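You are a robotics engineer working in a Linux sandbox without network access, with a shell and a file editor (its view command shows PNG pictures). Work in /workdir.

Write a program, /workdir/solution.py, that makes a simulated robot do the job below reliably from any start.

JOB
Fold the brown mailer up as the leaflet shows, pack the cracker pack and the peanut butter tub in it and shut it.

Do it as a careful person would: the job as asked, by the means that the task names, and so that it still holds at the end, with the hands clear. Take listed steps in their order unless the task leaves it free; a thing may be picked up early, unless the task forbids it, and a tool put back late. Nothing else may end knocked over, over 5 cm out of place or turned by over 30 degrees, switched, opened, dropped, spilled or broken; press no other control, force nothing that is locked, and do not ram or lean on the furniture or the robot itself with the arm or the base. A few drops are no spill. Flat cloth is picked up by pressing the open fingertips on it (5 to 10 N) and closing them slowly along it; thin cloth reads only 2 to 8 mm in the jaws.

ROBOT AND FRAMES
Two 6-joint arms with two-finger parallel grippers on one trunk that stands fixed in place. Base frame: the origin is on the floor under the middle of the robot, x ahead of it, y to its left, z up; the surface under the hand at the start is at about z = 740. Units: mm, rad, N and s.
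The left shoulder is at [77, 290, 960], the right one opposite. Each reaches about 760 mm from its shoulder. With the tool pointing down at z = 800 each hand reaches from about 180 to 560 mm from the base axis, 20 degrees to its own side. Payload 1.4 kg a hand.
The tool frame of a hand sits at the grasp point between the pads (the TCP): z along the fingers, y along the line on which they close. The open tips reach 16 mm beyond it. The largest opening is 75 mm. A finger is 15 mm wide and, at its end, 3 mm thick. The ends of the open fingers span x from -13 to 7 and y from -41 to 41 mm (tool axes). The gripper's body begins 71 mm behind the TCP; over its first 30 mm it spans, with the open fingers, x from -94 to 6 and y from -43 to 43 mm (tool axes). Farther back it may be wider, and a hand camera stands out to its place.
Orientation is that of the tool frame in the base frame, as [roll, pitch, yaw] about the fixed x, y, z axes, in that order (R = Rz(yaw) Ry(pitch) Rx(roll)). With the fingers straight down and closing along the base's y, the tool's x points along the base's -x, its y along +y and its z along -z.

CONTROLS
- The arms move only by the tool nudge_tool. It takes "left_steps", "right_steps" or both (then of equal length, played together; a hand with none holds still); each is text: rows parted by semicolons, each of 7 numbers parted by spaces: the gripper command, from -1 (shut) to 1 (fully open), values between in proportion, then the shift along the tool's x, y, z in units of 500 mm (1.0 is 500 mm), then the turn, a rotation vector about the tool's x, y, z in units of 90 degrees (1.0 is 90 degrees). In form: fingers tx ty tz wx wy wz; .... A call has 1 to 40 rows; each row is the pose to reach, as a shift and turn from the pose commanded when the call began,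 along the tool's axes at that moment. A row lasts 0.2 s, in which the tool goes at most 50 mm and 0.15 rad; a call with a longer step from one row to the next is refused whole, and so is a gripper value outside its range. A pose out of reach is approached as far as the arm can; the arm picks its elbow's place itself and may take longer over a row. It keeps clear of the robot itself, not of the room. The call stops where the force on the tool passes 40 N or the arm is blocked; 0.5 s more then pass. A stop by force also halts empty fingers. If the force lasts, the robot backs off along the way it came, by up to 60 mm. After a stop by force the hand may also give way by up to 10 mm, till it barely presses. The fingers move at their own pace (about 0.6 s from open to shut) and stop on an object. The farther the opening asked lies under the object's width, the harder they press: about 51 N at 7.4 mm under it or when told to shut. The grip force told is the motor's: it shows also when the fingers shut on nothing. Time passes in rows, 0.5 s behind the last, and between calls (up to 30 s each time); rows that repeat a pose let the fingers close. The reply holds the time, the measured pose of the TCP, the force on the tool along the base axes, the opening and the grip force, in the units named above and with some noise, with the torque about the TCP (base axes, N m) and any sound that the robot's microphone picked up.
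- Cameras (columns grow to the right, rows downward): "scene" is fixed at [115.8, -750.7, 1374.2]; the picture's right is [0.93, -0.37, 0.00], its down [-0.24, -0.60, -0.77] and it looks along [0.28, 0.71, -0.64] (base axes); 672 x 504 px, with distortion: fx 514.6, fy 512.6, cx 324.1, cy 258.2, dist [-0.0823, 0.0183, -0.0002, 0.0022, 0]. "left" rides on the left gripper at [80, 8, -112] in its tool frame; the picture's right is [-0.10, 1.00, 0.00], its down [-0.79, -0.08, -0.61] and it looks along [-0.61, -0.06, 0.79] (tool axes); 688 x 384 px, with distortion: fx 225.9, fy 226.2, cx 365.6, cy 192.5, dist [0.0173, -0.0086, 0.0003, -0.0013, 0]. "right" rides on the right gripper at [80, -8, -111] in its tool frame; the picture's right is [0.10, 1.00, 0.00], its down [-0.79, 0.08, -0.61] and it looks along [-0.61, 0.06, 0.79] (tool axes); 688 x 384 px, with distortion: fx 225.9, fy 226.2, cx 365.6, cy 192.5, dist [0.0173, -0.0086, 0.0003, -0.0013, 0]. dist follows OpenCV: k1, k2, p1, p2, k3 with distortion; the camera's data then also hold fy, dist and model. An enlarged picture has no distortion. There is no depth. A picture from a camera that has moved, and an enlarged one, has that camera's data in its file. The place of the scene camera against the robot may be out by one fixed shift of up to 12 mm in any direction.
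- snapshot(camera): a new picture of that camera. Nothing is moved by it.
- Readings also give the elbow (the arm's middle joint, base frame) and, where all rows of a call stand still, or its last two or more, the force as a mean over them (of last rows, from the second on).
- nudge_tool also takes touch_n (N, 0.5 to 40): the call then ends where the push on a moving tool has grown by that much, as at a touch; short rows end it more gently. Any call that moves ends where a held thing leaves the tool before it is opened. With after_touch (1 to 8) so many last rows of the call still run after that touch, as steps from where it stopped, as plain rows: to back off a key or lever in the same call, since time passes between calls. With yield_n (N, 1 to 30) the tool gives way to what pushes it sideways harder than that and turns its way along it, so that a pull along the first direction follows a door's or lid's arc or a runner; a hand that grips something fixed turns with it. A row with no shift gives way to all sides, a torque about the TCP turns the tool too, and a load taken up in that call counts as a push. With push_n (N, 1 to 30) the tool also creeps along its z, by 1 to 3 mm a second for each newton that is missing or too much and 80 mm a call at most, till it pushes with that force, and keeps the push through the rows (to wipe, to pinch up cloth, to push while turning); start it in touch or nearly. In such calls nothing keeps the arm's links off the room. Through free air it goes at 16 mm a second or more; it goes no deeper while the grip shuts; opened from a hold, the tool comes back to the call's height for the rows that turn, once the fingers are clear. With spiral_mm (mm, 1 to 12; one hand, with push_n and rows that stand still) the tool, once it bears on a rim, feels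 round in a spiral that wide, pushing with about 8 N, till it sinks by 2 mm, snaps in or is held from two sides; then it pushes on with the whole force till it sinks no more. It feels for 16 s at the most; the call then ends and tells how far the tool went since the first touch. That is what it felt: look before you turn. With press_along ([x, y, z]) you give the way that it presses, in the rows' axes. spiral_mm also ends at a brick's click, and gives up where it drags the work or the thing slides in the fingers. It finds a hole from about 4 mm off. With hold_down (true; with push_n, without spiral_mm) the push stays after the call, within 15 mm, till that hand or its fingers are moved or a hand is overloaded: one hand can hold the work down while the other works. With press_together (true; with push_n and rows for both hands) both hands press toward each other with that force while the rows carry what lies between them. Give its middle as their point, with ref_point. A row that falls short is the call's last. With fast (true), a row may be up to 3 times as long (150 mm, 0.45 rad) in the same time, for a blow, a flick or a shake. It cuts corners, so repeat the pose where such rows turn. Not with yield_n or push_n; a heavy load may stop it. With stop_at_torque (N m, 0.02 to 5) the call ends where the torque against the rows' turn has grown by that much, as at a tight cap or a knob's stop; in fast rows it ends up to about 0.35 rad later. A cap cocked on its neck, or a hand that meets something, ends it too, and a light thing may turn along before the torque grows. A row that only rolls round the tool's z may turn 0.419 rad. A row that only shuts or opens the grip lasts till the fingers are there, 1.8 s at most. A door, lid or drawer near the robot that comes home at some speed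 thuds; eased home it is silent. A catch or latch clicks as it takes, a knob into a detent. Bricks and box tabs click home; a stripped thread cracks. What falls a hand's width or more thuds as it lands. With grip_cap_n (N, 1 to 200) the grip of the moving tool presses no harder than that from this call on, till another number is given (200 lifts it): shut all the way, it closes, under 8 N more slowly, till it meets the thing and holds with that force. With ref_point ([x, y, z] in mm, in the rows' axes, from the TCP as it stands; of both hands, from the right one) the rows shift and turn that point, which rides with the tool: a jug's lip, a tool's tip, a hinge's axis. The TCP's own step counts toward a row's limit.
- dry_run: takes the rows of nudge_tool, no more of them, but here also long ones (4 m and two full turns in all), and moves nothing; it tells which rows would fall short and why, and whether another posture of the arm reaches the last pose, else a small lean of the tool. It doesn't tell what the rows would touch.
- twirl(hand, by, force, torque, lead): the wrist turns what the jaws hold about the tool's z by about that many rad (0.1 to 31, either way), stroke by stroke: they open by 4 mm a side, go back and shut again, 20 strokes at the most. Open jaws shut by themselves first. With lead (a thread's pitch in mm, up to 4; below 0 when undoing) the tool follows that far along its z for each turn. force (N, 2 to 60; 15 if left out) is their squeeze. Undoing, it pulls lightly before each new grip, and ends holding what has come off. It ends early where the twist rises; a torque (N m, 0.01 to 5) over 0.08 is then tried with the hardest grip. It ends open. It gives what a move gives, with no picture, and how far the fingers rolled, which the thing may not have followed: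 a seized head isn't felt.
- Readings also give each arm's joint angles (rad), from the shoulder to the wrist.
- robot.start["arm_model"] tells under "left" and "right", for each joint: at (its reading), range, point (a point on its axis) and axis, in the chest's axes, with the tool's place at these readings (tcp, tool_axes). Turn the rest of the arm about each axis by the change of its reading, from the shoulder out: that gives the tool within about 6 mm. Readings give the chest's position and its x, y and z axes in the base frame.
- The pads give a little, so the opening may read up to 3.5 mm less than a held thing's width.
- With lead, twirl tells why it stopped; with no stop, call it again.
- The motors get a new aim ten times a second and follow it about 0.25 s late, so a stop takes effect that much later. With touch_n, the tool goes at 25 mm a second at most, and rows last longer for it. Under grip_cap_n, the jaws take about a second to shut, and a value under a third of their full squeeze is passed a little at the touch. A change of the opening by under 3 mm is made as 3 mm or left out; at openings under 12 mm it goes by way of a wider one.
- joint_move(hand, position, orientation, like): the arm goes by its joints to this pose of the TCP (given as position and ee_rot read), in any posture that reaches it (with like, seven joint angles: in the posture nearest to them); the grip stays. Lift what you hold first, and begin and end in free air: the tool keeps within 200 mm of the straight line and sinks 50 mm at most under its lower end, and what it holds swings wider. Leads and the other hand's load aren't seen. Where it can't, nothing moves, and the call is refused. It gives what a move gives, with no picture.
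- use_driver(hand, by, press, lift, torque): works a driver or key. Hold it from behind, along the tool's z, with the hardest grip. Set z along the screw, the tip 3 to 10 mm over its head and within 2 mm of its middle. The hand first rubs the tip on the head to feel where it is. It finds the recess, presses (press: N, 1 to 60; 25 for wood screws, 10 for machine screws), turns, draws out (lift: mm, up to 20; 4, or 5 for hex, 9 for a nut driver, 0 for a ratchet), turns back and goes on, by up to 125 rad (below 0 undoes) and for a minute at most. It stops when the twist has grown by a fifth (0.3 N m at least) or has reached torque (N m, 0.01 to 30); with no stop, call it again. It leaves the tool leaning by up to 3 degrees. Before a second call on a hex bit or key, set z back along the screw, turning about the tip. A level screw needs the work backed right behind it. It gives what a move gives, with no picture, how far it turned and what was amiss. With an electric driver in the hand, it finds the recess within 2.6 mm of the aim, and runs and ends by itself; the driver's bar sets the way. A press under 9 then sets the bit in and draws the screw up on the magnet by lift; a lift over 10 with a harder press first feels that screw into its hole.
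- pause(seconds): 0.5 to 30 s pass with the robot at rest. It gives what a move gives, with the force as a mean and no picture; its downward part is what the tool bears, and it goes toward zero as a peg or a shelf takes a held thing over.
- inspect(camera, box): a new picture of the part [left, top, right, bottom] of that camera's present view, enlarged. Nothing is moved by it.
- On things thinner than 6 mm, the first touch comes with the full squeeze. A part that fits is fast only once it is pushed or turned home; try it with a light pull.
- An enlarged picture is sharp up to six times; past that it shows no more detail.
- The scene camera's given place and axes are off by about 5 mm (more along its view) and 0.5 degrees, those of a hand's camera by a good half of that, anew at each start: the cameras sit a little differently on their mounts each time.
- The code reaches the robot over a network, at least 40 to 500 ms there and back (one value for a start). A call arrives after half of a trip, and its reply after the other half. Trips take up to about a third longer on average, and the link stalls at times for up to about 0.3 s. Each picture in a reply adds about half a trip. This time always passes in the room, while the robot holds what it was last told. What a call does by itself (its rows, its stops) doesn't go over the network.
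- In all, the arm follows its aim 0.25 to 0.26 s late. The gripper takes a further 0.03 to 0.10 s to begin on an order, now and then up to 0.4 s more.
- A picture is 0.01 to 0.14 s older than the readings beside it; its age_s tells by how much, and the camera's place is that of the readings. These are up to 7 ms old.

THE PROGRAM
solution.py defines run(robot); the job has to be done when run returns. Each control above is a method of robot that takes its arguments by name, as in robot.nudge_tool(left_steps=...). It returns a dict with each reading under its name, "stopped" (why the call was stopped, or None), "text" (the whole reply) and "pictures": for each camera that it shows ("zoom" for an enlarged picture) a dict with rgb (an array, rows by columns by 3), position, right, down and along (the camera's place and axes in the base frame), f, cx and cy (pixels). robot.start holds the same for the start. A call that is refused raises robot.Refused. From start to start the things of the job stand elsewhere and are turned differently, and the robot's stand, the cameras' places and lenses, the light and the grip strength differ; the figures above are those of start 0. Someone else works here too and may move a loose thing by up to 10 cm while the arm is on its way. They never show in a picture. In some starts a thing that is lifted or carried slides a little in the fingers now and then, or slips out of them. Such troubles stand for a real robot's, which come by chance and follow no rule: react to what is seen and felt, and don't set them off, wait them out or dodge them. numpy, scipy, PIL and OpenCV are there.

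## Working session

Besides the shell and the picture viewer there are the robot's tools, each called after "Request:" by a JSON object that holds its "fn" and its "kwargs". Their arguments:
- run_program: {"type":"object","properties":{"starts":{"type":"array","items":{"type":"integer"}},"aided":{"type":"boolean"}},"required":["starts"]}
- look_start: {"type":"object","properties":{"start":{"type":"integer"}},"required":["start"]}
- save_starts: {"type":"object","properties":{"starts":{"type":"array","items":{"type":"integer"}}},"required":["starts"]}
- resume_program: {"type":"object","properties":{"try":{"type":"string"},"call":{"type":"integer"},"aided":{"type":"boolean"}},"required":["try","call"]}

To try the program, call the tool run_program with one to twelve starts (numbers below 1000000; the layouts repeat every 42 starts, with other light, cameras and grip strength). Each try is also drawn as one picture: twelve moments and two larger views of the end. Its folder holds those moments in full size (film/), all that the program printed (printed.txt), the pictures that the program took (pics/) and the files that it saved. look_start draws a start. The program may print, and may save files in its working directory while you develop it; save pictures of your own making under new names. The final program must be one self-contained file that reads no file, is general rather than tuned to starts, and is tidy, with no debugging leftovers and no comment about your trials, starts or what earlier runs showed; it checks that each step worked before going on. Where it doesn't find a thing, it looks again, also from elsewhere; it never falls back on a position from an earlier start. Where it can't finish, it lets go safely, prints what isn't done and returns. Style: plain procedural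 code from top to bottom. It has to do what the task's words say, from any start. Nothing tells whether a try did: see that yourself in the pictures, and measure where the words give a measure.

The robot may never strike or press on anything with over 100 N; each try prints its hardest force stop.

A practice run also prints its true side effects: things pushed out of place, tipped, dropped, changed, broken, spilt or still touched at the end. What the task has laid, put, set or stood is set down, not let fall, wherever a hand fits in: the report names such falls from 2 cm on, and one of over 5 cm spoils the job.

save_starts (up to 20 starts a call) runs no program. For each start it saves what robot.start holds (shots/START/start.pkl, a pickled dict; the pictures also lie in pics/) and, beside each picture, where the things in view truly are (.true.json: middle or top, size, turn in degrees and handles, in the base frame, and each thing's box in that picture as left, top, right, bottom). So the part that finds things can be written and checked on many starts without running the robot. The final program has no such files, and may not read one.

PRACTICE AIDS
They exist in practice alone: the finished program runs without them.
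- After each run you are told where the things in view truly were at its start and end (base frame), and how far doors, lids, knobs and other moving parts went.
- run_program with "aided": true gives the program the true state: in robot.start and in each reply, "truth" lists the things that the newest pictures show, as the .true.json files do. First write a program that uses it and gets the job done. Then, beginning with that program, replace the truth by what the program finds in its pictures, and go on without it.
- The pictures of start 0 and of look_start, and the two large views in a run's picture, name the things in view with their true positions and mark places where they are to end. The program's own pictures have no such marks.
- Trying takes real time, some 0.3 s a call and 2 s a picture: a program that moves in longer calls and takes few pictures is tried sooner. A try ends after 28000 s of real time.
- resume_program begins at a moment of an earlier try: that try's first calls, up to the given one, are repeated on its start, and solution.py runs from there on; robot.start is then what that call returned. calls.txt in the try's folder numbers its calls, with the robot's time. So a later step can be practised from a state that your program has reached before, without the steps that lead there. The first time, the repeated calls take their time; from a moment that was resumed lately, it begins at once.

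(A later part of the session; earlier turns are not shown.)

Request:
{"fn": "run_program", "kwargs": {"starts": [4,19,2,10,8,9,13,14,16,17,0,15], "aided": true}}

```text
start 4: the program ran to its end; ended at 524 s after 259 calls; force stops 1, the hardest at 40 N; side effects: none; picture: runs/085_start4/film.png
truly, at the start (base frame, mm): brown mailer middle [376.0, 96.0, 741.0], turned -98.0 degrees; cracker pack middle [528.0, -313.0, 749.0], turned 111.0 degrees; brown mailer inside top [380.0, 96.0, 743.0], turned -98.0 degrees; peanut butter tub middle [520.0, 369.0, 752.0], turned -90.0 degrees; brown mailer left outer wall middle [395.0, 238.0, 741.0], turned to 0.0 degrees (shut 90.0, open 0.0); brown mailer left front ear middle [295.0, 244.0, 741.0], turned to -0.0 degrees (shut 90.0, open 0.0); brown mailer front wall middle [276.0, 110.0, 741.0], turned to 0.0 degrees (shut 90.0, open 0.0); brown mailer left wall top middle [401.0, 275.0, 741.0], turned to 0.0 degrees (shut 90.0, open 0.0); brown mailer left back ear middle [493.0, 216.0, 741.0], turned to 0.0 degrees (shut 90.0, open 0.0); brown mailer left inner wall middle [406.0, 312.0, 741.0], turned to 0.0 degrees (shut 90.0, open 0.0); brown mailer back wall middle [476.0, 82.0, 741.0], turned to -0.0 degrees (shut 90.0, open 0.0); brown mailer right front ear middle [258.0, -24.0, 741.0], turned to -0.0 degrees (shut 90.0, open 0.0); brown mailer right outer wall middle [356.0, -46.0, 741.0], turned to 0.0 degrees (shut 90.0, open 0.0); brown mailer left lid wing middle [592.0, 190.0, 741.0], turned to 0.0 degrees (shut 90.0, open 0.0); brown mailer lid middle [574.0, 69.0, 741.0], turned to 0.0 degrees (shut 90.0, open 0.0); brown mailer right back ear middle [456.0, -51.0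, 741.0], turned to 0.0 degrees (shut 90.0, open 0.0)
truly, at the end (base frame, mm): brown mailer middle [411.0, 21.0, 741.0], turned -83.0 degrees; cracker pack middle [433.0, -381.0, 749.0], turned -90.0 degrees; brown mailer inside top [414.0, 21.0, 743.0], turned -83.0 degrees; peanut butter tub middle [520.0, 369.0, 752.0], turned -90.0 degrees; brown mailer left inner wall middle [384.0, 237.0, 742.0], turned to -0.1 degrees (shut 90.0, open 0.0); brown mailer left wall top middle [389.0, 200.0, 742.0], turned to 0.1 degrees (shut 90.0, open 0.0); brown mailer left lid wing middle [477.0, 153.0, 876.0], turned to 0.1 degrees (shut 90.0, open 0.0); brown mailer left front ear middle [359.0, 121.0, 777.0], turned to 88.6 degrees (shut 90.0, open 0.0); brown mailer left outer wall middle [393.0, 163.0, 742.0], turned to 0.3 degrees (shut 90.0, open 0.0); brown mailer right wall top middle [423.0, -84.0, 811.0], turned to 75.6 degrees (shut 90.0, open 0.0); brown mailer right front ear middle [385.0, -88.0, 777.0], turned to 89.6 degrees (shut 90.0, open 0.0); brown mailer left back ear middle [438.0, 133.0, 778.0], turned to 84.4 degrees (shut 90.0, open 0.0); brown mailer right lid wing middle [489.0, -88.0, 878.0], turned to 39.4 degrees (shut 90.0, open 0.0); brown mailer right outer wall middle [424.0, -87.0, 776.0], turned to 89.8 degrees (shut 90.0, open 0.0); brown mailer right inner wall middle [423.0, -80.0, 778.0], turned to 103.6 degrees (shut 90.0, open 0.0); brown mailer right back ear middle [463.0, -78.0, 778.0], turned to 90.0 degrees (shut 90.0, open 0.0)
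truly, parts that move: brown mailer left outer wall turns from 90 (shut) to 0 (open) degrees: 0 at the start, -0.1 to 3.7 on the way, 0.3 at the end; brown mailer left front ear turns from 90 (shut) to 0 (open) degrees: -0 at the start, -41 to 163.8 on the way, 88.6 at the end; brown mailer front wall turns from 90 (shut) to 0 (open) degrees: 0 at the start, 0 to 148.4 on the way, 86.3 at the end; brown mailer left wall top turns from 90 (shut) to 0 (open) degrees: 0 at the start, 0 to 0.3 on the way, 0.1 at the end; brown mailer left back ear turns from 90 (shut) to 0 (open) degrees: 0 at the start, 0 to 161.9 on the way, 84.4 at the end; brown mailer left inner wall turns from 90 (shut) to 0 (open) degrees: 0 at the start, -0.1 to 0 on the way, -0.1 at the end; brown mailer back wall turns from 90 (shut) to 0 (open) degrees: -0 at the start, -0.1 to 87.6 on the way, 83.6 at the end; brown mailer right front ear turns from 90 (shut) to 0 (open) degrees: -0 at the start, -41 to 162.8 on the way, 89.6 at the end
Not done: the tabs of the right wall did not click into their slots

start 19: the program ran to its end; ended at 811 s after 413 calls; force stops 0; side effects: none; picture: runs/085_start19/film.png
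truly, at the start (base frame, mm): brown mailer middle [282.0, 46.0, 741.0], turned -85.0 degrees; cracker pack middle [388.0, -326.0, 749.0], turned 55.0 degrees; brown mailer inside top [286.0, 46.0, 743.0], turned -85.0 degrees; peanut butter tub middle [380.0, 394.0, 752.0], turned -118.0 degrees; brown mailer left back ear middle [369.0, 189.0, 741.0], turned to 0.0 degrees (shut 90.0, open 0.0); brown mailer left outer wall middle [269.0, 188.0, 741.0], turned to 0.0 degrees (shut 90.0, open 0.0); brown mailer left wall top middle [265.0, 226.0, 741.0], turned to 0.0 degrees (shut 90.0, open 0.0); brown mailer left inner wall middle [262.0, 263.0, 741.0], turned to 0.0 degrees (shut 90.0, open 0.0); brown mailer left lid wing middle [471.0, 186.0, 741.0], turned to 0.0 degrees (shut 90.0, open 0.0); brown mailer right outer wall middle [295.0, -97.0, 741.0], turned to 0.0 degrees (shut 90.0, open 0.0); brown mailer right front ear middle [195.0, -98.0, 741.0], turned to -0.0 degrees (shut 90.0, open 0.0); brown mailer right wall top middle [298.0, -134.0, 741.0], turned to 0.0 degrees (shut 90.0, open 0.0); brown mailer back wall middle [382.0, 55.0, 741.0], turned to -0.0 degrees (shut 90.0, open 0.0); brown mailer right inner wall middle [301.0, -172.0, 741.0], turned to 0.0 degrees (shut 90.0, open 0.0); brown mailer left front ear middle [170.0, 171.0, 741.0], turned to -0.0 degrees (shut 90.0, open 0.0); brown mailer front wall middle [181.0, 37.0, 741.0], turned to 0.0 degrees (shut 90.0, open 0.0)
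truly, at the end (base frame, mm): brown mailer middle [386.0, 10.0, 741.0], turned -94.0 degrees; brown mailer left wall top middle [393.0, 115.0, 810.0], turned to 90.4 degrees (shut 90.0, open 0.0); brown mailer right wall top middle [379.0, -95.0, 811.0], turned to 82.8 degrees (shut 90.0, open 0.0); brown mailer left outer wall middle [393.0, 118.0, 776.0], turned to 89.6 degrees (shut 90.0, open 0.0); brown mailer left lid wing middle [392.0, 107.0, 782.0], turned to 89.2 degrees (shut 90.0, open 0.0); brown mailer left inner wall middle [393.0, 111.0, 776.0], turned to 89.0 degrees (shut 90.0, open 0.0); brown mailer right outer wall middle [379.0, -99.0, 776.0], turned to 89.6 degrees (shut 90.0, open 0.0); brown mailer right inner wall middle [379.0, -91.0, 777.0], turned to 96.5 degrees (shut 90.0, open 0.0); brown mailer lid middle [386.0, 10.0, 808.0], turned to 90.9 degrees (shut 90.0, open 0.0); brown mailer front wall middle [319.0, 14.0, 776.0], turned to 89.2 degrees (shut 90.0, open 0.0); brown mailer tuck flap middle [322.0, 14.0, 775.0], turned to 88.7 degrees (shut 90.0, open 0.0); brown mailer back wall middle [452.0, 5.0, 776.0], turned to 91.1 degrees (shut 90.0, open 0.0); orange t-shirt middle [315.0, -678.0, 768.0], its own corners (two of the hem, then the upper outer ends) [[317.0, -634.0, 742.0], [305.0, -704.0, 741.0], [381.0, -655.0, 751.0], [345.0, -604.0, 741.0]], the middle of its top edge [349.0, -622.0, 754.0], 19% lying open
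truly, parts that move: brown mailer left back ear turns from 90 (shut) to 0 (open) degrees: 0 at the start, 0 to 125.7 on the way, 89.6 at the end; brown mailer left outer wall turns from 90 (shut) to 0 (open) degrees: 0 at the start, 0 to 90.4 on the way, 89.6 at the end; brown mailer left wall top turns from 90 (shut) to 0 (open) degrees: 0 at the start, 0 to 98.6 on the way, 90.4 at the end; brown mailer left inner wall turns from 90 (shut) to 0 (open) degrees: 0 at the start, -0.1 to 110.3 on the way, 89 at the end; brown mailer left lid wing turns from 90 (shut) to 0 (open) degrees: 0 at the start, 0 to 162 on the way, 89.2 at the end; brown mailer right outer wall turns from 90 (shut) to 0 (open) degrees: 0 at the start, 0 to 90.4 on the way, 89.6 at the end; brown mailer right front ear turns from 90 (shut) to 0 (open) degrees: -0 at the start, -42 to 167.9 on the way, 89.6 at the end; brown mailer right wall top turns from 90 (shut) to 0 (open) degrees: 0 at the start, 0 to 99 on the way, 82.8 at the end
The mailer is folded, packed and shut.

start 2: the program ran to its end; ended at 861 s after 427 calls; force stops 0; side effects: none; picture: runs/085_start2/film.png
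truly, at the start (base frame, mm): brown mailer middle [322.0, 39.0, 741.0], turned -108.0 degrees; cracker pack middle [401.0, -286.0, 749.0], turned 57.0 degrees; brown mailer inside top [326.0, 37.0, 743.0], turned -108.0 degrees; peanut butter tub middle [427.0, 340.0, 752.0], turned -65.0 degrees; brown mailer right outer wall middle [279.0, -98.0, 741.0], turned to 0.0 degrees (shut 90.0, open 0.0); brown mailer left outer wall middle [365.0, 175.0, 741.0], turned to 0.0 degrees (shut 90.0, open 0.0); brown mailer left wall top middle [377.0, 211.0, 741.0], turned to 0.0 degrees (shut 90.0, open 0.0); brown mailer right back ear middle [376.0, -120.0, 741.0], turned to 0.0 degrees (shut 90.0, open 0.0); brown mailer right wall top middle [267.0, -134.0, 741.0], turned to 0.0 degrees (shut 90.0, open 0.0); brown mailer left inner wall middle [388.0, 247.0, 741.0], turned to 0.0 degrees (shut 90.0, open 0.0); brown mailer left front ear middle [268.0, 197.0, 741.0], turned to -0.0 degrees (shut 90.0, open 0.0); brown mailer right inner wall middle [256.0, -169.0, 741.0], turned to 0.0 degrees (shut 90.0, open 0.0); brown mailer back wall middle [418.0, 8.0, 741.0], turned to -0.0 degrees (shut 90.0, open 0.0); brown mailer left back ear middle [458.0, 137.0, 741.0], turned to 0.0 degrees (shut 90.0, open 0.0); brown mailer right front ear middle [186.0, -60.0, 741.0], turned to -0.0 degrees (shut 90.0, open 0.0); brown mailer right lid wing middle [477.0, -140.0, 741.0], turned to 0.0 degrees (shut 90.0, open 0.0)
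truly, at the end (base frame, mm): brown mailer right wall top middle [386.0, -102.0, 811.0], turned to 89.3 degrees (shut 90.0, open 0.0); brown mailer left wall top middle [389.0, 108.0, 811.0], turned to 88.9 degrees (shut 90.0, open 0.0); brown mailer right outer wall middle [386.0, -106.0, 776.0], turned to 89.6 degrees (shut 90.0, open 0.0); brown mailer left outer wall middle [389.0, 111.0, 776.0], turned to 89.6 degrees (shut 90.0, open 0.0); brown mailer right inner wall middle [386.0, -99.0, 777.0], turned to 90.1 degrees (shut 90.0, open 0.0); brown mailer left inner wall middle [389.0, 104.0, 777.0], turned to 90.5 degrees (shut 90.0, open 0.0); brown mailer left lid wing middle [389.0, 100.0, 782.0], turned to 89.2 degrees (shut 90.0, open 0.0); brown mailer lid middle [388.0, 3.0, 808.0], turned to 90.9 degrees (shut 90.0, open 0.0); brown mailer front wall middle [321.0, 4.0, 776.0], turned to 89.2 degrees (shut 90.0, open 0.0); brown mailer tuck flap middle [324.0, 4.0, 775.0], turned to 88.7 degrees (shut 90.0, open 0.0); brown mailer back wall middle [453.0, 2.0, 776.0], turned to 91.1 degrees (shut 90.0, open 0.0); orange t-shirt middle [365.0, -678.0, 768.0], its own corners (two of the hem, then the upper outer ends) [[367.0, -634.0, 742.0], [355.0, -704.0, 741.0], [431.0, -655.0, 751.0], [395.0, -604.0, 741.0]], the middle of its top edge [399.0, -622.0, 754.0], 19% lying open
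truly, parts that move: brown mailer right outer wall turns from 90 (shut) to 0 (open) degrees: 0 at the start, 0 to 90.4 on the way, 89.6 at the end; brown mailer left outer wall turns from 90 (shut) to 0 (open) degrees: 0 at the start, 0 to 90.4 on the way, 89.6 at the end; brown mailer left wall top turns from 90 (shut) to 0 (open) degrees: 0 at the start, 0 to 98.3 on the way, 88.9 at the end; brown mailer right back ear turns from 90 (shut) to 0 (open) degrees: 0 at the start, 0 to 145 on the way, 89.6 at the end; brown mailer right wall top turns from 90 (shut) to 0 (open) degrees: 0 at the start, 0 to 99.9 on the way, 89.3 at the end; brown mailer left inner wall turns from 90 (shut) to 0 (open) degrees: 0 at the start, -0.1 to 109.3 on the way, 90.5 at the end; brown mailer left front ear turns from 90 (shut) to 0 (open) degrees: -0 at the start, -41.6 to 170.3 on the way, 89.6 at the end; brown mailer right inner wall turns from 90 (shut) to 0 (open) degrees: 0 at the start, -0.1 to 99.2 on the way, 90.1 at the end
The mailer is folded, packed and shut.

start 10: the program ran to its end; ended at 878 s after 415 calls; force stops 0; side effects: none; picture: runs/085_start10/film.png
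truly, at the start (base frame, mm): brown mailer middle [309.0, -25.0, 741.0], turned -58.0 degrees; cracker pack middle [426.0, -326.0, 749.0], turned 179.0 degrees; brown mailer inside top [312.0, -23.0, 743.0], turned -58.0 degrees; peanut butter tub middle [395.0, 332.0, 752.0], turned -105.0 degrees; brown mailer left back ear middle [322.0, 142.0, 741.0], turned to 0.0 degrees (shut 90.0, open 0.0); brown mailer left outer wall middle [233.0, 97.0, 741.0], turned to 0.0 degrees (shut 90.0, open 0.0); brown mailer left wall top middle [213.0, 129.0, 741.0], turned to 0.0 degrees (shut 90.0, open 0.0); brown mailer back wall middle [395.0, 29.0, 741.0], turned to -0.0 degrees (shut 90.0, open 0.0); brown mailer left inner wall middle [194.0, 160.0, 741.0], turned to 0.0 degrees (shut 90.0, open 0.0); brown mailer left lid wing middle [415.0, 186.0, 741.0], turned to 0.0 degrees (shut 90.0, open 0.0); brown mailer lid middle [479.0, 81.0, 741.0], turned to 0.0 degrees (shut 90.0, open 0.0); brown mailer left front ear middle [153.0, 37.0, 741.0], turned to -0.0 degrees (shut 90.0, open 0.0); brown mailer front wall middle [223.0, -78.0, 741.0], turned to 0.0 degrees (shut 90.0, open 0.0); brown mailer right front ear middle [295.0, -192.0, 741.0], turned to -0.0 degrees (shut 90.0, open 0.0); brown mailer right outer wall middle [384.0, -146.0, 741.0], turned to 0.0 degrees (shut 90.0, open 0.0); brown mailer right wall top middle [404.0, -178.0, 741.0], turned to 0.0 degrees (shut 90.0, open 0.0)
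truly, at the end (base frame, mm): brown mailer middle [388.0, 17.0, 741.0], turned -91.0 degrees; brown mailer left wall top middle [391.0, 122.0, 811.0], turned to 88.1 degrees (shut 90.0, open 0.0); brown mailer right wall top middle [386.0, -88.0, 811.0], turned to 88.9 degrees (shut 90.0, open 0.0); brown mailer left outer wall middle [391.0, 126.0, 776.0], turned to 89.6 degrees (shut 90.0, open 0.0); brown mailer left inner wall middle [391.0, 119.0, 777.0], turned to 91.3 degrees (shut 90.0, open 0.0); brown mailer left lid wing middle [391.0, 114.0, 782.0], turned to 89.8 degrees (shut 90.0, open 0.0); brown mailer right outer wall middle [386.0, -91.0, 776.0], turned to 89.6 degrees (shut 90.0, open 0.0); brown mailer right inner wall middle [386.0, -84.0, 777.0], turned to 90.5 degrees (shut 90.0, open 0.0); brown mailer lid middle [388.0, 17.0, 808.0], turned to 90.9 degrees (shut 90.0, open 0.0); brown mailer front wall middle [321.0, 19.0, 776.0], turned to 89.2 degrees (shut 90.0, open 0.0); brown mailer tuck flap middle [324.0, 19.0, 775.0], turned to 88.7 degrees (shut 90.0, open 0.0); brown mailer back wall middle [454.0, 16.0, 776.0], turned to 91.1 degrees (shut 90.0, open 0.0); orange t-shirt middle [315.0, -728.0, 768.0], its own corners (two of the hem, then the upper outer ends) [[317.0, -684.0, 742.0], [305.0, -754.0, 741.0], [381.0, -705.0, 751.0], [345.0, -654.0, 741.0]], the middle of its top edge [349.0, -672.0, 754.0], 19% lying open
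truly, parts that move: brown mailer left back ear turns from 90 (shut) to 0 (open) degrees: 0 at the start, 0 to 138.1 on the way, 89.6 at the end; brown mailer left outer wall turns from 90 (shut) to 0 (open) degrees: 0 at the start, -0.1 to 90.4 on the way, 89.6 at the end; brown mailer left wall top turns from 90 (shut) to 0 (open) degrees: 0 at the start, 0 to 98.4 on the way, 88.1 at the end; brown mailer back wall turns from 90 (shut) to 0 (open) degrees: -0 at the start, -0 to 91.1 on the way, 91.1 at the end; brown mailer left inner wall turns from 90 (shut) to 0 (open) degrees: 0 at the start, -0.1 to 110.9 on the way, 91.3 at the end; brown mailer left lid wing turns from 90 (shut) to 0 (open) degrees: 0 at the start, 0 to 163.8 on the way, 89.8 at the end; brown mailer lid turns from 90 (shut) to 0 (open) degrees: 0 at the start, -30.9 to 90.9 on the way, 90.9 at the end; brown mailer left front ear turns from 90 (shut) to 0 (open) degrees: -0 at the start, -41.4 to 163.8 on the way, 89.6 at the end
The mailer is folded, packed and shut.

start 8: the program ran to its end; ended at 967 s after 438 calls; force stops 0; side effects: none; picture: runs/085_start8/film.png
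truly, at the start (base frame, mm): brown mailer middle [440.0, -165.0, 741.0], turned -127.0 degrees; cracker pack middle [516.0, -529.0, 749.0], turned -79.0 degrees; brown mailer inside top [443.0, -167.0, 743.0], turned -127.0 degrees; peanut butter tub middle [531.0, 210.0, 752.0], turned -53.0 degrees; brown mailer right front ear middle [279.0, -212.0, 741.0], turned to -0.0 degrees (shut 90.0, open 0.0); brown mailer right outer wall middle [354.0, -278.0, 741.0], turned to 0.0 degrees (shut 90.0, open 0.0); brown mailer right wall top middle [331.0, -308.0, 741.0], turned to 0.0 degrees (shut 90.0, open 0.0); brown mailer right inner wall middle [308.0, -338.0, 741.0], turned to 0.0 degrees (shut 90.0, open 0.0); brown mailer front wall middle [360.0, -104.0, 741.0], turned to 0.0 degrees (shut 90.0, open 0.0); brown mailer right back ear middle [438.0, -332.0, 741.0], turned to 0.0 degrees (shut 90.0, open 0.0); brown mailer back wall middle [521.0, -226.0, 741.0], turned to -0.0 degrees (shut 90.0, open 0.0); brown mailer right lid wing middle [526.0, -384.0, 741.0], turned to 0.0 degrees (shut 90.0, open 0.0); brown mailer left front ear middle [443.0, 3.0, 741.0], turned to -0.0 degrees (shut 90.0, open 0.0); brown mailer left outer wall middle [527.0, -51.0, 741.0], turned to 0.0 degrees (shut 90.0, open 0.0); brown mailer lid middle [600.0, -286.0, 741.0], turned to 0.0 degrees (shut 90.0, open 0.0); brown mailer left back ear middle [601.0, -117.0, 741.0], turned to 0.0 degrees (shut 90.0, open 0.0)
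truly, at the end (base frame, mm): brown mailer right wall top middle [387.0, -127.0, 811.0], turned to 84.5 degrees (shut 90.0, open 0.0); brown mailer right outer wall middle [387.0, -130.0, 776.0], turned to 89.6 degrees (shut 90.0, open 0.0); brown mailer right inner wall middle [387.0, -123.0, 777.0], turned to 94.9 degrees (shut 90.0, open 0.0); brown mailer left wall top middle [401.0, 83.0, 811.0], turned to 82.9 degrees (shut 90.0, open 0.0); brown mailer left outer wall middle [401.0, 86.0, 776.0], turned to 89.6 degrees (shut 90.0, open 0.0); brown mailer left inner wall middle [401.0, 79.0, 777.0], turned to 96.5 degrees (shut 90.0, open 0.0); brown mailer left lid wing middle [401.0, 75.0, 782.0], turned to 89.3 degrees (shut 90.0, open 0.0); brown mailer lid middle [394.0, -22.0, 808.0], turned to 90.9 degrees (shut 90.0, open 0.0); brown mailer front wall middle [327.0, -18.0, 776.0], turned to 89.2 degrees (shut 90.0, open 0.0); brown mailer tuck flap middle [330.0, -18.0, 775.0], turned to 88.7 degrees (shut 90.0, open 0.0); brown mailer back wall middle [460.0, -26.0, 776.0], turned to 91.1 degrees (shut 90.0, open 0.0)
truly, parts that move: brown mailer right front ear turns from 90 (shut) to 0 (open) degrees: -0 at the start, -41.6 to 161 on the way, 89.6 at the end; brown mailer right outer wall turns from 90 (shut) to 0 (open) degrees: 0 at the start, 0 to 90.4 on the way, 89.6 at the end; brown mailer right wall top turns from 90 (shut) to 0 (open) degrees: 0 at the start, 0 to 98.7 on the way, 84.5 at the end; brown mailer right inner wall turns from 90 (shut) to 0 (open) degrees: 0 at the start, -0.1 to 110.6 on the way, 94.9 at the end; brown mailer front wall turns from 90 (shut) to 0 (open) degrees: 0 at the start, 0 to 149.3 on the way, 89.2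 at the end; brown mailer right back ear turns from 90 (shut) to 0 (open) degrees: 0 at the start, -0.1 to 170.1 on the way, 89.6 at the end; brown mailer back wall turns from 90 (shut) to 0 (open) degrees: -0 at the start, -0.1 to 91.1 on the way, 91.1 at the end; brown mailer right lid wing turns from 90 (shut) to 0 (open) degrees: 0 at the start, -0.7 to 163.8 on the way, 89.9 at the end
The mailer is folded, packed and shut.

start 9: the program ran to its end; ended at 851 s after 410 calls; force stops 0; side effects: none; picture: runs/085_start9/film.png
truly, at the start (base frame, mm): brown mailer middle [321.0, -8.0, 741.0], turned -66.0 degrees; cracker pack middle [422.0, -429.0, 749.0], turned 114.0 degrees; brown mailer inside top [324.0, -7.0, 743.0], turned -66.0 degrees; peanut butter tub middle [402.0, 274.0, 752.0], turned -84.0 degrees; brown mailer left outer wall middle [262.0, 122.0, 741.0], turned to 0.0 degrees (shut 90.0, open 0.0); brown mailer left back ear middle [356.0, 156.0, 741.0], turned to 0.0 degrees (shut 90.0, open 0.0); brown mailer right front ear middle [286.0, -173.0, 741.0], turned to -0.0 degrees (shut 90.0, open 0.0); brown mailer left wall top middle [246.0, 156.0, 741.0], turned to 0.0 degrees (shut 90.0, open 0.0); brown mailer right wall top middle [395.0, -173.0, 741.0], turned to 0.0 degrees (shut 90.0, open 0.0); brown mailer right inner wall middle [411.0, -207.0, 741.0], turned to 0.0 degrees (shut 90.0, open 0.0); brown mailer right outer wall middle [380.0, -139.0, 741.0], turned to 0.0 degrees (shut 90.0, open 0.0); brown mailer left inner wall middle [231.0, 190.0, 741.0], turned to 0.0 degrees (shut 90.0, open 0.0); brown mailer back wall middle [413.0, 33.0, 741.0], turned to -0.0 degrees (shut 90.0, open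 0.0); brown mailer left front ear middle [174.0, 73.0, 741.0], turned to -0.0 degrees (shut 90.0, open 0.0); brown mailer left lid wing middle [454.0, 187.0, 741.0], turned to 0.0 degrees (shut 90.0, open 0.0); brown mailer right back ear middle [467.0, -90.0, 741.0], turned to 0.0 degrees (shut 90.0, open 0.0)
truly, at the end (base frame, mm): brown mailer middle [390.0, 12.0, 741.0], turned -93.0 degrees; brown mailer left wall top middle [395.0, 117.0, 811.0], turned to 89.3 degrees (shut 90.0, open 0.0); brown mailer right wall top middle [385.0, -93.0, 811.0], turned to 86.0 degrees (shut 90.0, open 0.0); brown mailer left outer wall middle [395.0, 120.0, 776.0], turned to 89.6 degrees (shut 90.0, open 0.0); brown mailer left inner wall middle [394.0, 113.0, 777.0], turned to 90.1 degrees (shut 90.0, open 0.0); brown mailer left lid wing middle [394.0, 107.0, 782.0], turned to 94.3 degrees (shut 90.0, open 0.0); brown mailer right outer wall middle [385.0, -97.0, 776.0], turned to 89.6 degrees (shut 90.0, open 0.0); brown mailer right inner wall middle [385.0, -89.0, 777.0], turned to 93.4 degrees (shut 90.0, open 0.0); brown mailer lid middle [390.0, 12.0, 808.0], turned to 90.9 degrees (shut 90.0, open 0.0); brown mailer front wall middle [323.0, 15.0, 776.0], turned to 89.2 degrees (shut 90.0, open 0.0); brown mailer tuck flap middle [326.0, 15.0, 775.0], turned to 88.7 degrees (shut 90.0, open 0.0); brown mailer back wall middle [455.0, 9.0, 776.0], turned to 91.1 degrees (shut 90.0, open 0.0); orange t-shirt middle [365.0, -728.0, 768.0], its own corners (two of the hem, then the upper outer ends) [[367.0, -684.0, 742.0], [355.0, -754.0, 741.0], [431.0, -705.0, 751.0], [395.0, -654.0, 741.0]], the middle of its top edge [399.0, -672.0, 754.0], 19% lying open
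truly, parts that move: brown mailer left outer wall turns from 90 (shut) to 0 (open) degrees: 0 at the start, -0.1 to 90.4 on the way, 89.6 at the end; brown mailer left back ear turns from 90 (shut) to 0 (open) degrees: 0 at the start, -0.1 to 137.4 on the way, 89.6 at the end; brown mailer right front ear turns from 90 (shut) to 0 (open) degrees: -0 at the start, -41.8 to 164.3 on the way, 89.6 at the end; brown mailer left wall top turns from 90 (shut) to 0 (open) degrees: 0 at the start, 0 to 99 on the way, 89.3 at the end; brown mailer right wall top turns from 90 (shut) to 0 (open) degrees: 0 at the start, 0 to 99.5 on the way, 86 at the end; brown mailer right inner wall turns from 90 (shut) to 0 (open) degrees: 0 at the start, -0.1 to 110 on the way, 93.4 at the end; brown mailer right outer wall turns from 90 (shut) to 0 (open) degrees: 0 at the start, 0 to 90.4 on the way, 89.6 at the end; brown mailer left inner wall turns from 90 (shut) to 0 (open) degrees: 0 at the start, -0.1 to 110.3 on the way, 90.1 at the end
The mailer is folded, packed and shut.

start 13: the program ran to its end; ended at 803 s after 379 calls; force stops 0; side effects: none; picture: runs/085_start13/film.png
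truly, at the start (base frame, mm): brown mailer middle [415.0, 16.0, 741.0], turned -72.0 degrees; cracker pack middle [529.0, -336.0, 749.0], turned 128.0 degrees; brown mailer inside top [419.0, 18.0, 743.0], turned -72.0 degrees; peanut butter tub middle [468.0, 410.0, 752.0], turned -61.0 degrees; brown mailer right front ear middle [361.0, -143.0, 741.0], turned to -0.0 degrees (shut 90.0, open 0.0); brown mailer front wall middle [319.0, -14.0, 741.0], turned to 0.0 degrees (shut 90.0, open 0.0); brown mailer left front ear middle [279.0, 115.0, 741.0], turned to -0.0 degrees (shut 90.0, open 0.0); brown mailer left wall top middle [360.0, 189.0, 741.0], turned to 0.0 degrees (shut 90.0, open 0.0); brown mailer left outer wall middle [372.0, 153.0, 741.0], turned to 0.0 degrees (shut 90.0, open 0.0); brown mailer left inner wall middle [349.0, 224.0, 741.0], turned to 0.0 degrees (shut 90.0, open 0.0); brown mailer right outer wall middle [458.0, -120.0, 741.0], turned to 0.0 degrees (shut 90.0, open 0.0); brown mailer right wall top middle [470.0, -156.0, 741.0], turned to 0.0 degrees (shut 90.0, open 0.0); brown mailer right inner wall middle [481.0, -192.0, 741.0], turned to 0.0 degrees (shut 90.0, open 0.0); brown mailer left back ear middle [469.0, 175.0, 741.0], turned to 0.0 degrees (shut 90.0, open 0.0); brown mailer right back ear middle [551.0, -82.0, 741.0], turned to 0.0 degrees (shut 90.0, open 0.0); brown mailer back wall middle [511.0, 47.0, 741.0], turned to -0.0 degrees (shut 90.0, open 0.0)
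truly, at the end (base frame, mm): brown mailer right wall top middle [384.0, -114.0, 811.0], turned to 89.2 degrees (shut 90.0, open 0.0); brown mailer right outer wall middle [384.0, -118.0, 776.0], turned to 89.6 degrees (shut 90.0, open 0.0); brown mailer right inner wall middle [385.0, -111.0, 777.0], turned to 90.2 degrees (shut 90.0, open 0.0); brown mailer left wall top middle [398.0, 96.0, 811.0], turned to 88.6 degrees (shut 90.0, open 0.0); brown mailer left outer wall middle [399.0, 99.0, 776.0], turned to 89.6 degrees (shut 90.0, open 0.0); brown mailer left inner wall middle [398.0, 92.0, 777.0], turned to 90.8 degrees (shut 90.0, open 0.0); brown mailer left lid wing middle [398.0, 88.0, 782.0], turned to 89.2 degrees (shut 90.0, open 0.0); brown mailer lid middle [392.0, -9.0, 808.0], turned to 91.0 degrees (shut 90.0, open 0.0); brown mailer front wall middle [325.0, -5.0, 776.0], turned to 89.3 degrees (shut 90.0, open 0.0); brown mailer tuck flap middle [328.0, -5.0, 775.0], turned to 88.6 degrees (shut 90.0, open 0.0); orange t-shirt middle [415.0, -628.0, 768.0], its own corners (two of the hem, then the upper outer ends) [[417.0, -584.0, 742.0], [405.0, -654.0, 741.0], [481.0, -605.0, 751.0], [445.0, -554.0, 741.0]], the middle of its top edge [449.0, -572.0, 754.0], 19% lying open; brown mailer back wall middle [457.0, -14.0, 776.0], turned to 91.0 degrees (shut 90.0, open 0.0)
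truly, parts that move: brown mailer right front ear turns from 90 (shut) to 0 (open) degrees: -0 at the start, -41.7 to 163.6 on the way, 89.6 at the end; brown mailer front wall turns from 90 (shut) to 0 (open) degrees: 0 at the start, 0 to 149.7 on the way, 89.3 at the end; brown mailer left front ear turns from 90 (shut) to 0 (open) degrees: -0 at the start, -41.7 to 165.9 on the way, 89.6 at the end; brown mailer left wall top turns from 90 (shut) to 0 (open) degrees: 0 at the start, 0 to 98.4 on the way, 88.6 at the end; brown mailer left outer wall turns from 90 (shut) to 0 (open) degrees: 0 at the start, -0.1 to 90.4 on the way, 89.6 at the end; brown mailer left inner wall turns from 90 (shut) to 0 (open) degrees: 0 at the start, -0.1 to 107 on the way, 90.8 at the end; brown mailer right outer wall turns from 90 (shut) to 0 (open) degrees: 0 at the start, 0 to 90.4 on the way, 89.6 at the end; brown mailer right wall top turns from 90 (shut) to 0 (open) degrees: 0 at the start, 0 to 99.9 on the way, 89.2 at the end
The mailer is folded, packed and shut.

start 14: the program ran to its end; ended at 878 s after 403 calls; force stops 1, the hardest at 40 N; side effects: none; picture: runs/085_start14/film.png
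truly, at the start (base frame, mm): brown mailer middle [380.0, -71.0, 741.0], turned -79.0 degrees; cracker pack middle [527.0, -400.0, 749.0], turned -108.0 degrees; brown mailer inside top [384.0, -70.0, 743.0], turned -79.0 degrees; peanut butter tub middle [514.0, 230.0, 752.0], turned -109.0 degrees; brown mailer left outer wall middle [352.0, 70.0, 741.0], turned to 0.0 degrees (shut 90.0, open 0.0); brown mailer left wall top middle [345.0, 107.0, 741.0], turned to 0.0 degrees (shut 90.0, open 0.0); brown mailer left inner wall middle [338.0, 143.0, 741.0], turned to 0.0 degrees (shut 90.0, open 0.0); brown mailer left front ear middle [256.0, 43.0, 741.0], turned to -0.0 degrees (shut 90.0, open 0.0); brown mailer left back ear middle [452.0, 81.0, 741.0], turned to 0.0 degrees (shut 90.0, open 0.0); brown mailer front wall middle [281.0, -90.0, 741.0], turned to 0.0 degrees (shut 90.0, open 0.0); brown mailer back wall middle [479.0, -51.0, 741.0], turned to -0.0 degrees (shut 90.0, open 0.0); brown mailer left lid wing middle [554.0, 88.0, 741.0], turned to 0.0 degrees (shut 90.0, open 0.0); orange t-shirt middle [415.0, -778.0, 768.0], its own corners (two of the hem, then the upper outer ends) [[417.0, -734.0, 742.0], [405.0, -804.0, 741.0], [481.0, -755.0, 751.0], [445.0, -704.0, 741.0]], the middle of its top edge [449.0, -722.0, 754.0], 19% lying open; brown mailer lid middle [577.0, -32.0, 741.0], turned to 0.0 degrees (shut 90.0, open 0.0); brown mailer right outer wall middle [407.0, -211.0, 741.0], turned to 0.0 degrees (shut 90.0, open 0.0); brown mailer right front ear middle [308.0, -222.0, 741.0], turned to -0.0 degrees (shut 90.0, open 0.0)
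truly, at the end (base frame, mm): brown mailer right wall top middle [384.0, -110.0, 811.0], turned to 84.4 degrees (shut 90.0, open 0.0); brown mailer left wall top middle [394.0, 100.0, 811.0], turned to 84.7 degrees (shut 90.0, open 0.0); brown mailer right outer wall middle [383.0, -113.0, 776.0], turned to 89.6 degrees (shut 90.0, open 0.0); brown mailer right inner wall middle [384.0, -106.0, 777.0], turned to 95.0 degrees (shut 90.0, open 0.0); brown mailer right lid wing middle [384.0, -102.0, 782.0], turned to 89.2 degrees (shut 90.0, open 0.0); brown mailer left outer wall middle [394.0, 103.0, 776.0], turned to 89.6 degrees (shut 90.0, open 0.0); brown mailer left inner wall middle [394.0, 96.0, 777.0], turned to 94.7 degrees (shut 90.0, open 0.0); brown mailer left lid wing middle [394.0, 92.0, 782.0], turned to 89.2 degrees (shut 90.0, open 0.0); brown mailer lid middle [389.0, -5.0, 808.0], turned to 90.9 degrees (shut 90.0, open 0.0); brown mailer front wall middle [322.0, -2.0, 776.0], turned to 89.2 degrees (shut 90.0, open 0.0); brown mailer tuck flap middle [325.0, -2.0, 775.0], turned to 88.7 degrees (shut 90.0, open 0.0); brown mailer back wall middle [455.0, -8.0, 776.0], turned to 91.1 degrees (shut 90.0, open 0.0)
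truly, parts that move: brown mailer left outer wall turns from 90 (shut) to 0 (open) degrees: 0 at the start, 0 to 90.4 on the way, 89.6 at the end; brown mailer left wall top turns from 90 (shut) to 0 (open) degrees: 0 at the start, 0 to 98.4 on the way, 84.7 at the end; brown mailer left inner wall turns from 90 (shut) to 0 (open) degrees: 0 at the start, -0.1 to 110 on the way, 94.7 at the end; brown mailer left front ear turns from 90 (shut) to 0 (open) degrees: -0 at the start, -41.8 to 166.1 on the way, 89.6 at the end; brown mailer left back ear turns from 90 (shut) to 0 (open) degrees: 0 at the start, 0 to 161.1 on the way, 89.6 at the end; brown mailer front wall turns from 90 (shut) to 0 (open) degrees: 0 at the start, 0 to 150 on the way, 89.2 at the end; brown mailer back wall turns from 90 (shut) to 0 (open) degrees: -0 at the start, -0.1 to 91.1 on the way, 91.1 at the end; brown mailer left lid wing turns from 90 (shut) to 0 (open) degrees: 0 at the start, 0 to 158.7 on the way, 89.2 at the end
The mailer is folded, packed and shut.

start 16: the program ran to its end; ended at 855 s after 436 calls; force stops 0; side effects: none; picture: runs/085_start16/film.png
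truly, at the start (base frame, mm): brown mailer middle [317.0, -63.0, 741.0], turned -121.0 degrees; cracker pack middle [428.0, -468.0, 749.0], turned 176.0 degrees; brown mailer inside top [321.0, -65.0, 743.0], turned -121.0 degrees; peanut butter tub middle [460.0, 274.0, 752.0], turned -111.0 degrees; brown mailer left front ear middle [302.0, 104.0, 741.0], turned to -0.0 degrees (shut 90.0, open 0.0); brown mailer left outer wall middle [392.0, 60.0, 741.0], turned to 0.0 degrees (shut 90.0, open 0.0); brown mailer left wall top middle [411.0, 92.0, 741.0], turned to 0.0 degrees (shut 90.0, open 0.0); brown mailer left inner wall middle [431.0, 124.0, 741.0], turned to 0.0 degrees (shut 90.0, open 0.0); brown mailer front wall middle [231.0, -10.0, 741.0], turned to 0.0 degrees (shut 90.0, open 0.0); brown mailer right outer wall middle [243.0, -185.0, 741.0], turned to 0.0 degrees (shut 90.0, open 0.0); brown mailer right back ear middle [333.0, -230.0, 741.0], turned to 0.0 degrees (shut 90.0, open 0.0); brown mailer left back ear middle [473.0, 1.0, 741.0], turned to 0.0 degrees (shut 90.0, open 0.0); brown mailer right wall top middle [223.0, -217.0, 741.0], turned to 0.0 degrees (shut 90.0, open 0.0); brown mailer right inner wall middle [204.0, -249.0, 741.0], turned to 0.0 degrees (shut 90.0, open 0.0); brown mailer right front ear middle [162.0, -126.0, 741.0], turned to -0.0 degrees (shut 90.0, open 0.0); brown mailer back wall middle [404.0, -115.0, 741.0], turned to -0.0 degrees (shut 90.0, open 0.0)
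truly, at the end (base frame, mm): brown mailer right wall top middle [371.0, -115.0, 811.0], turned to 84.8 degrees (shut 90.0, open 0.0); brown mailer left wall top middle [383.0, 95.0, 810.0], turned to 91.3 degrees (shut 90.0, open 0.0); brown mailer right outer wall middle [371.0, -118.0, 776.0], turned to 89.6 degrees (shut 90.0, open 0.0); brown mailer right inner wall middle [372.0, -111.0, 777.0], turned to 94.6 degrees (shut 90.0, open 0.0); brown mailer left outer wall middle [383.0, 99.0, 776.0], turned to 89.6 degrees (shut 90.0, open 0.0); brown mailer left lid wing middle [382.0, 88.0, 782.0], turned to 89.2 degrees (shut 90.0, open 0.0); brown mailer left inner wall middle [382.0, 92.0, 776.0], turned to 88.1 degrees (shut 90.0, open 0.0); brown mailer lid middle [377.0, -10.0, 808.0], turned to 90.9 degrees (shut 90.0, open 0.0); brown mailer front wall middle [310.0, -6.0, 776.0], turned to 89.2 degrees (shut 90.0, open 0.0); brown mailer tuck flap middle [313.0, -6.0, 775.0], turned to 88.7 degrees (shut 90.0, open 0.0); brown mailer back wall middle [443.0, -13.0, 776.0], turned to 91.1 degrees (shut 90.0, open 0.0)
truly, parts that move: brown mailer left front ear turns from 90 (shut) to 0 (open) degrees: -0 at the start, -41.7 to 166.1 on the way, 89.6 at the end; brown mailer left outer wall turns from 90 (shut) to 0 (open) degrees: 0 at the start, 0 to 90.4 on the way, 89.6 at the end; brown mailer left wall top turns from 90 (shut) to 0 (open) degrees: 0 at the start, 0 to 98.7 on the way, 91.3 at the end; brown mailer left inner wall turns from 90 (shut) to 0 (open) degrees: 0 at the start, -0.1 to 104.5 on the way, 88.1 at the end; brown mailer front wall turns from 90 (shut) to 0 (open) degrees: 0 at the start, 0 to 149.8 on the way, 89.2 at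 the end; brown mailer right outer wall turns from 90 (shut) to 0 (open) degrees: 0 at the start, 0 to 90.4 on the way, 89.6 at the end; brown mailer right back ear turns from 90 (shut) to 0 (open) degrees: 0 at the start, -0.1 to 140.6 on the way, 89.6 at the end; brown mailer left back ear turns from 90 (shut) to 0 (open) degrees: 0 at the start, 0 to 146.8 on the way, 89.6 at the end
The mailer is folded, packed and shut.

start 17: the program ran to its end; ended at 168 s after 100 calls; force stops 0; side effects: none; picture: runs/085_start17/film.png
truly, at the start (base frame, mm): brown mailer middle [325.0, 25.0, 741.0], turned -79.0 degrees; cracker pack middle [478.0, -321.0, 749.0], turned 4.0 degrees; brown mailer inside top [329.0, 26.0, 743.0], turned -79.0 degrees; peanut butter tub middle [433.0, 307.0, 752.0], turned -96.0 degrees; brown mailer left outer wall middle [297.0, 165.0, 741.0], turned to 0.0 degrees (shut 90.0, open 0.0); brown mailer left wall top middle [289.0, 202.0, 741.0], turned to 0.0 degrees (shut 90.0, open 0.0); brown mailer left front ear middle [200.0, 138.0, 741.0], turned to -0.0 degrees (shut 90.0, open 0.0); brown mailer left back ear middle [396.0, 177.0, 741.0], turned to 0.0 degrees (shut 90.0, open 0.0); brown mailer left inner wall middle [282.0, 239.0, 741.0], turned to 0.0 degrees (shut 90.0, open 0.0); brown mailer front wall middle [226.0, 5.0, 741.0], turned to 0.0 degrees (shut 90.0, open 0.0); brown mailer back wall middle [424.0, 45.0, 741.0], turned to -0.0 degrees (shut 90.0, open 0.0); brown mailer right front ear middle [254.0, -127.0, 741.0], turned to -0.0 degrees (shut 90.0, open 0.0); brown mailer right outer wall middle [353.0, -115.0, 741.0], turned to 0.0 degrees (shut 90.0, open 0.0); brown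 mailer left lid wing middle [498.0, 185.0, 741.0], turned to 0.0 degrees (shut 90.0, open 0.0); brown mailer right wall top middle [360.0, -153.0, 741.0], turned to 0.0 degrees (shut 90.0, open 0.0); brown mailer lid middle [521.0, 64.0, 741.0], turned to 0.0 degrees (shut 90.0, open 0.0)
truly, at the end (base frame, mm): brown mailer middle [325.0, 25.0, 741.0], turned -79.0 degrees; cracker pack middle [477.0, -319.0, 749.0], turned 5.0 degrees; brown mailer inside top [329.0, 26.0, 743.0], turned -79.0 degrees; peanut butter tub middle [433.0, 307.0, 752.0], turned -96.0 degrees; brown mailer left inner wall middle [282.0, 239.0, 741.0], turned to 0.0 degrees (shut 90.0, open 0.0); brown mailer left wall top middle [289.0, 202.0, 741.0], turned to 0.0 degrees (shut 90.0, open 0.0); brown mailer right inner wall middle [368.0, -189.0, 741.0], turned to 0.0 degrees (shut 90.0, open 0.0); brown mailer left outer wall middle [297.0, 165.0, 741.0], turned to 0.0 degrees (shut 90.0, open 0.0); brown mailer right wall top middle [360.0, -153.0, 741.0], turned to 0.0 degrees (shut 90.0, open 0.0); brown mailer left back ear middle [396.0, 177.0, 741.0], turned to 0.0 degrees (shut 90.0, open 0.0); brown mailer right front ear middle [254.0, -127.0, 741.0], turned to -0.0 degrees (shut 90.0, open 0.0); brown mailer left front ear middle [200.0, 138.0, 741.0], turned to -0.0 degrees (shut 90.0, open 0.0); brown mailer right outer wall middle [353.0, -115.0, 741.0], turned to 0.0 degrees (shut 90.0, open 0.0); brown mailer left lid wing middle [498.0, 185.0, 741.0], turned to 0.0 degrees (shut 90.0, open 0.0); brown mailer right back ear middle [449.0, -88.0, 741.0], turned to 0.0 degrees (shut 90.0, open 0.0); brown mailer back wall middle [424.0, 45.0, 741.0], turned to -0.0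 degrees (shut 90.0, open 0.0)
truly, parts that move: brown mailer left outer wall turns from 90 (shut) to 0 (open) degrees: 0 at the start, 0 to 0 on the way, 0 at the end; brown mailer left wall top turns from 90 (shut) to 0 (open) degrees: 0 at the start, 0 to 0 on the way, 0 at the end; brown mailer left front ear turns from 90 (shut) to 0 (open) degrees: -0 at the start, -0 to -0 on the way, -0 at the end; brown mailer left back ear turns from 90 (shut) to 0 (open) degrees: 0 at the start, 0 to 0 on the way, 0 at the end; brown mailer left inner wall turns from 90 (shut) to 0 (open) degrees: 0 at the start, 0 to 0 on the way, 0 at the end; brown mailer front wall turns from 90 (shut) to 0 (open) degrees: 0 at the start, 0 to 0 on the way, 0 at the end; brown mailer back wall turns from 90 (shut) to 0 (open) degrees: -0 at the start, -0 to -0 on the way, -0 at the end; brown mailer right front ear turns from 90 (shut) to 0 (open) degrees: -0 at the start, -0 to -0 on the way, -0 at the end
Not done: the cracker pack could not be picked up

start 0: the program ran to its end; ended at 876 s after 429 calls; force stops 0; side effects: none; picture: runs/085_start0/film.png
truly, at the start (base frame, mm): brown mailer middle [274.0, -44.0, 741.0], turned -91.0 degrees; cracker pack middle [374.0, -379.0, 749.0], turned 118.0 degrees; brown mailer inside top [278.0, -44.0, 743.0], turned -91.0 degrees; peanut butter tub middle [359.0, 306.0, 752.0], turned -111.0 degrees; brown mailer right back ear middle [371.0, -181.0, 741.0], turned to 0.0 degrees (shut 90.0, open 0.0); brown mailer left wall top middle [278.0, 137.0, 741.0], turned to 0.0 degrees (shut 90.0, open 0.0); brown mailer left outer wall middle [277.0, 99.0, 741.0], turned to 0.0 degrees (shut 90.0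, open 0.0); brown mailer left inner wall middle [278.0, 175.0, 741.0], turned to 0.0 degrees (shut 90.0, open 0.0); brown mailer left back ear middle [376.0, 89.0, 741.0], turned to 0.0 degrees (shut 90.0, open 0.0); brown mailer right outer wall middle [271.0, -187.0, 741.0], turned to 0.0 degrees (shut 90.0, open 0.0); brown mailer right wall top middle [270.0, -224.0, 741.0], turned to 0.0 degrees (shut 90.0, open 0.0); brown mailer right lid wing middle [473.0, -171.0, 741.0], turned to 0.0 degrees (shut 90.0, open 0.0); brown mailer right inner wall middle [270.0, -262.0, 741.0], turned to 0.0 degrees (shut 90.0, open 0.0); brown mailer back wall middle [375.0, -46.0, 741.0], turned to -0.0 degrees (shut 90.0, open 0.0); brown mailer left front ear middle [177.0, 93.0, 741.0], turned to -0.0 degrees (shut 90.0, open 0.0); brown mailer lid middle [474.0, -48.0, 741.0], turned to 0.0 degrees (shut 90.0, open 0.0)
truly, at the end (base frame, mm): brown mailer right wall top middle [369.0, -110.0, 811.0], turned to 87.0 degrees (shut 90.0, open 0.0); brown mailer left wall top middle [377.0, 100.0, 811.0], turned to 85.1 degrees (shut 90.0, open 0.0); brown mailer right outer wall middle [369.0, -113.0, 776.0], turned to 89.6 degrees (shut 90.0, open 0.0); brown mailer right inner wall middle [369.0, -106.0, 777.0], turned to 92.4 degrees (shut 90.0, open 0.0); brown mailer left outer wall middle [377.0, 104.0, 776.0], turned to 89.6 degrees (shut 90.0, open 0.0); brown mailer left inner wall middle [377.0, 97.0, 777.0], turned to 94.3 degrees (shut 90.0, open 0.0); brown mailer left lid wing middle [377.0, 93.0, 782.0], turned to 89.2 degrees (shut 90.0, open 0.0); brown mailer lid middle [373.0, -5.0, 808.0], turned to 90.9 degrees (shut 90.0, open 0.0); brown mailer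 front wall middle [306.0, -2.0, 776.0], turned to 89.2 degrees (shut 90.0, open 0.0); brown mailer tuck flap middle [309.0, -2.0, 775.0], turned to 88.7 degrees (shut 90.0, open 0.0); brown mailer back wall middle [439.0, -7.0, 776.0], turned to 91.1 degrees (shut 90.0, open 0.0); orange t-shirt middle [315.0, -728.0, 768.0], its own corners (two of the hem, then the upper outer ends) [[317.0, -684.0, 742.0], [305.0, -754.0, 741.0], [381.0, -705.0, 751.0], [345.0, -654.0, 741.0]], the middle of its top edge [349.0, -672.0, 754.0], 19% lying open
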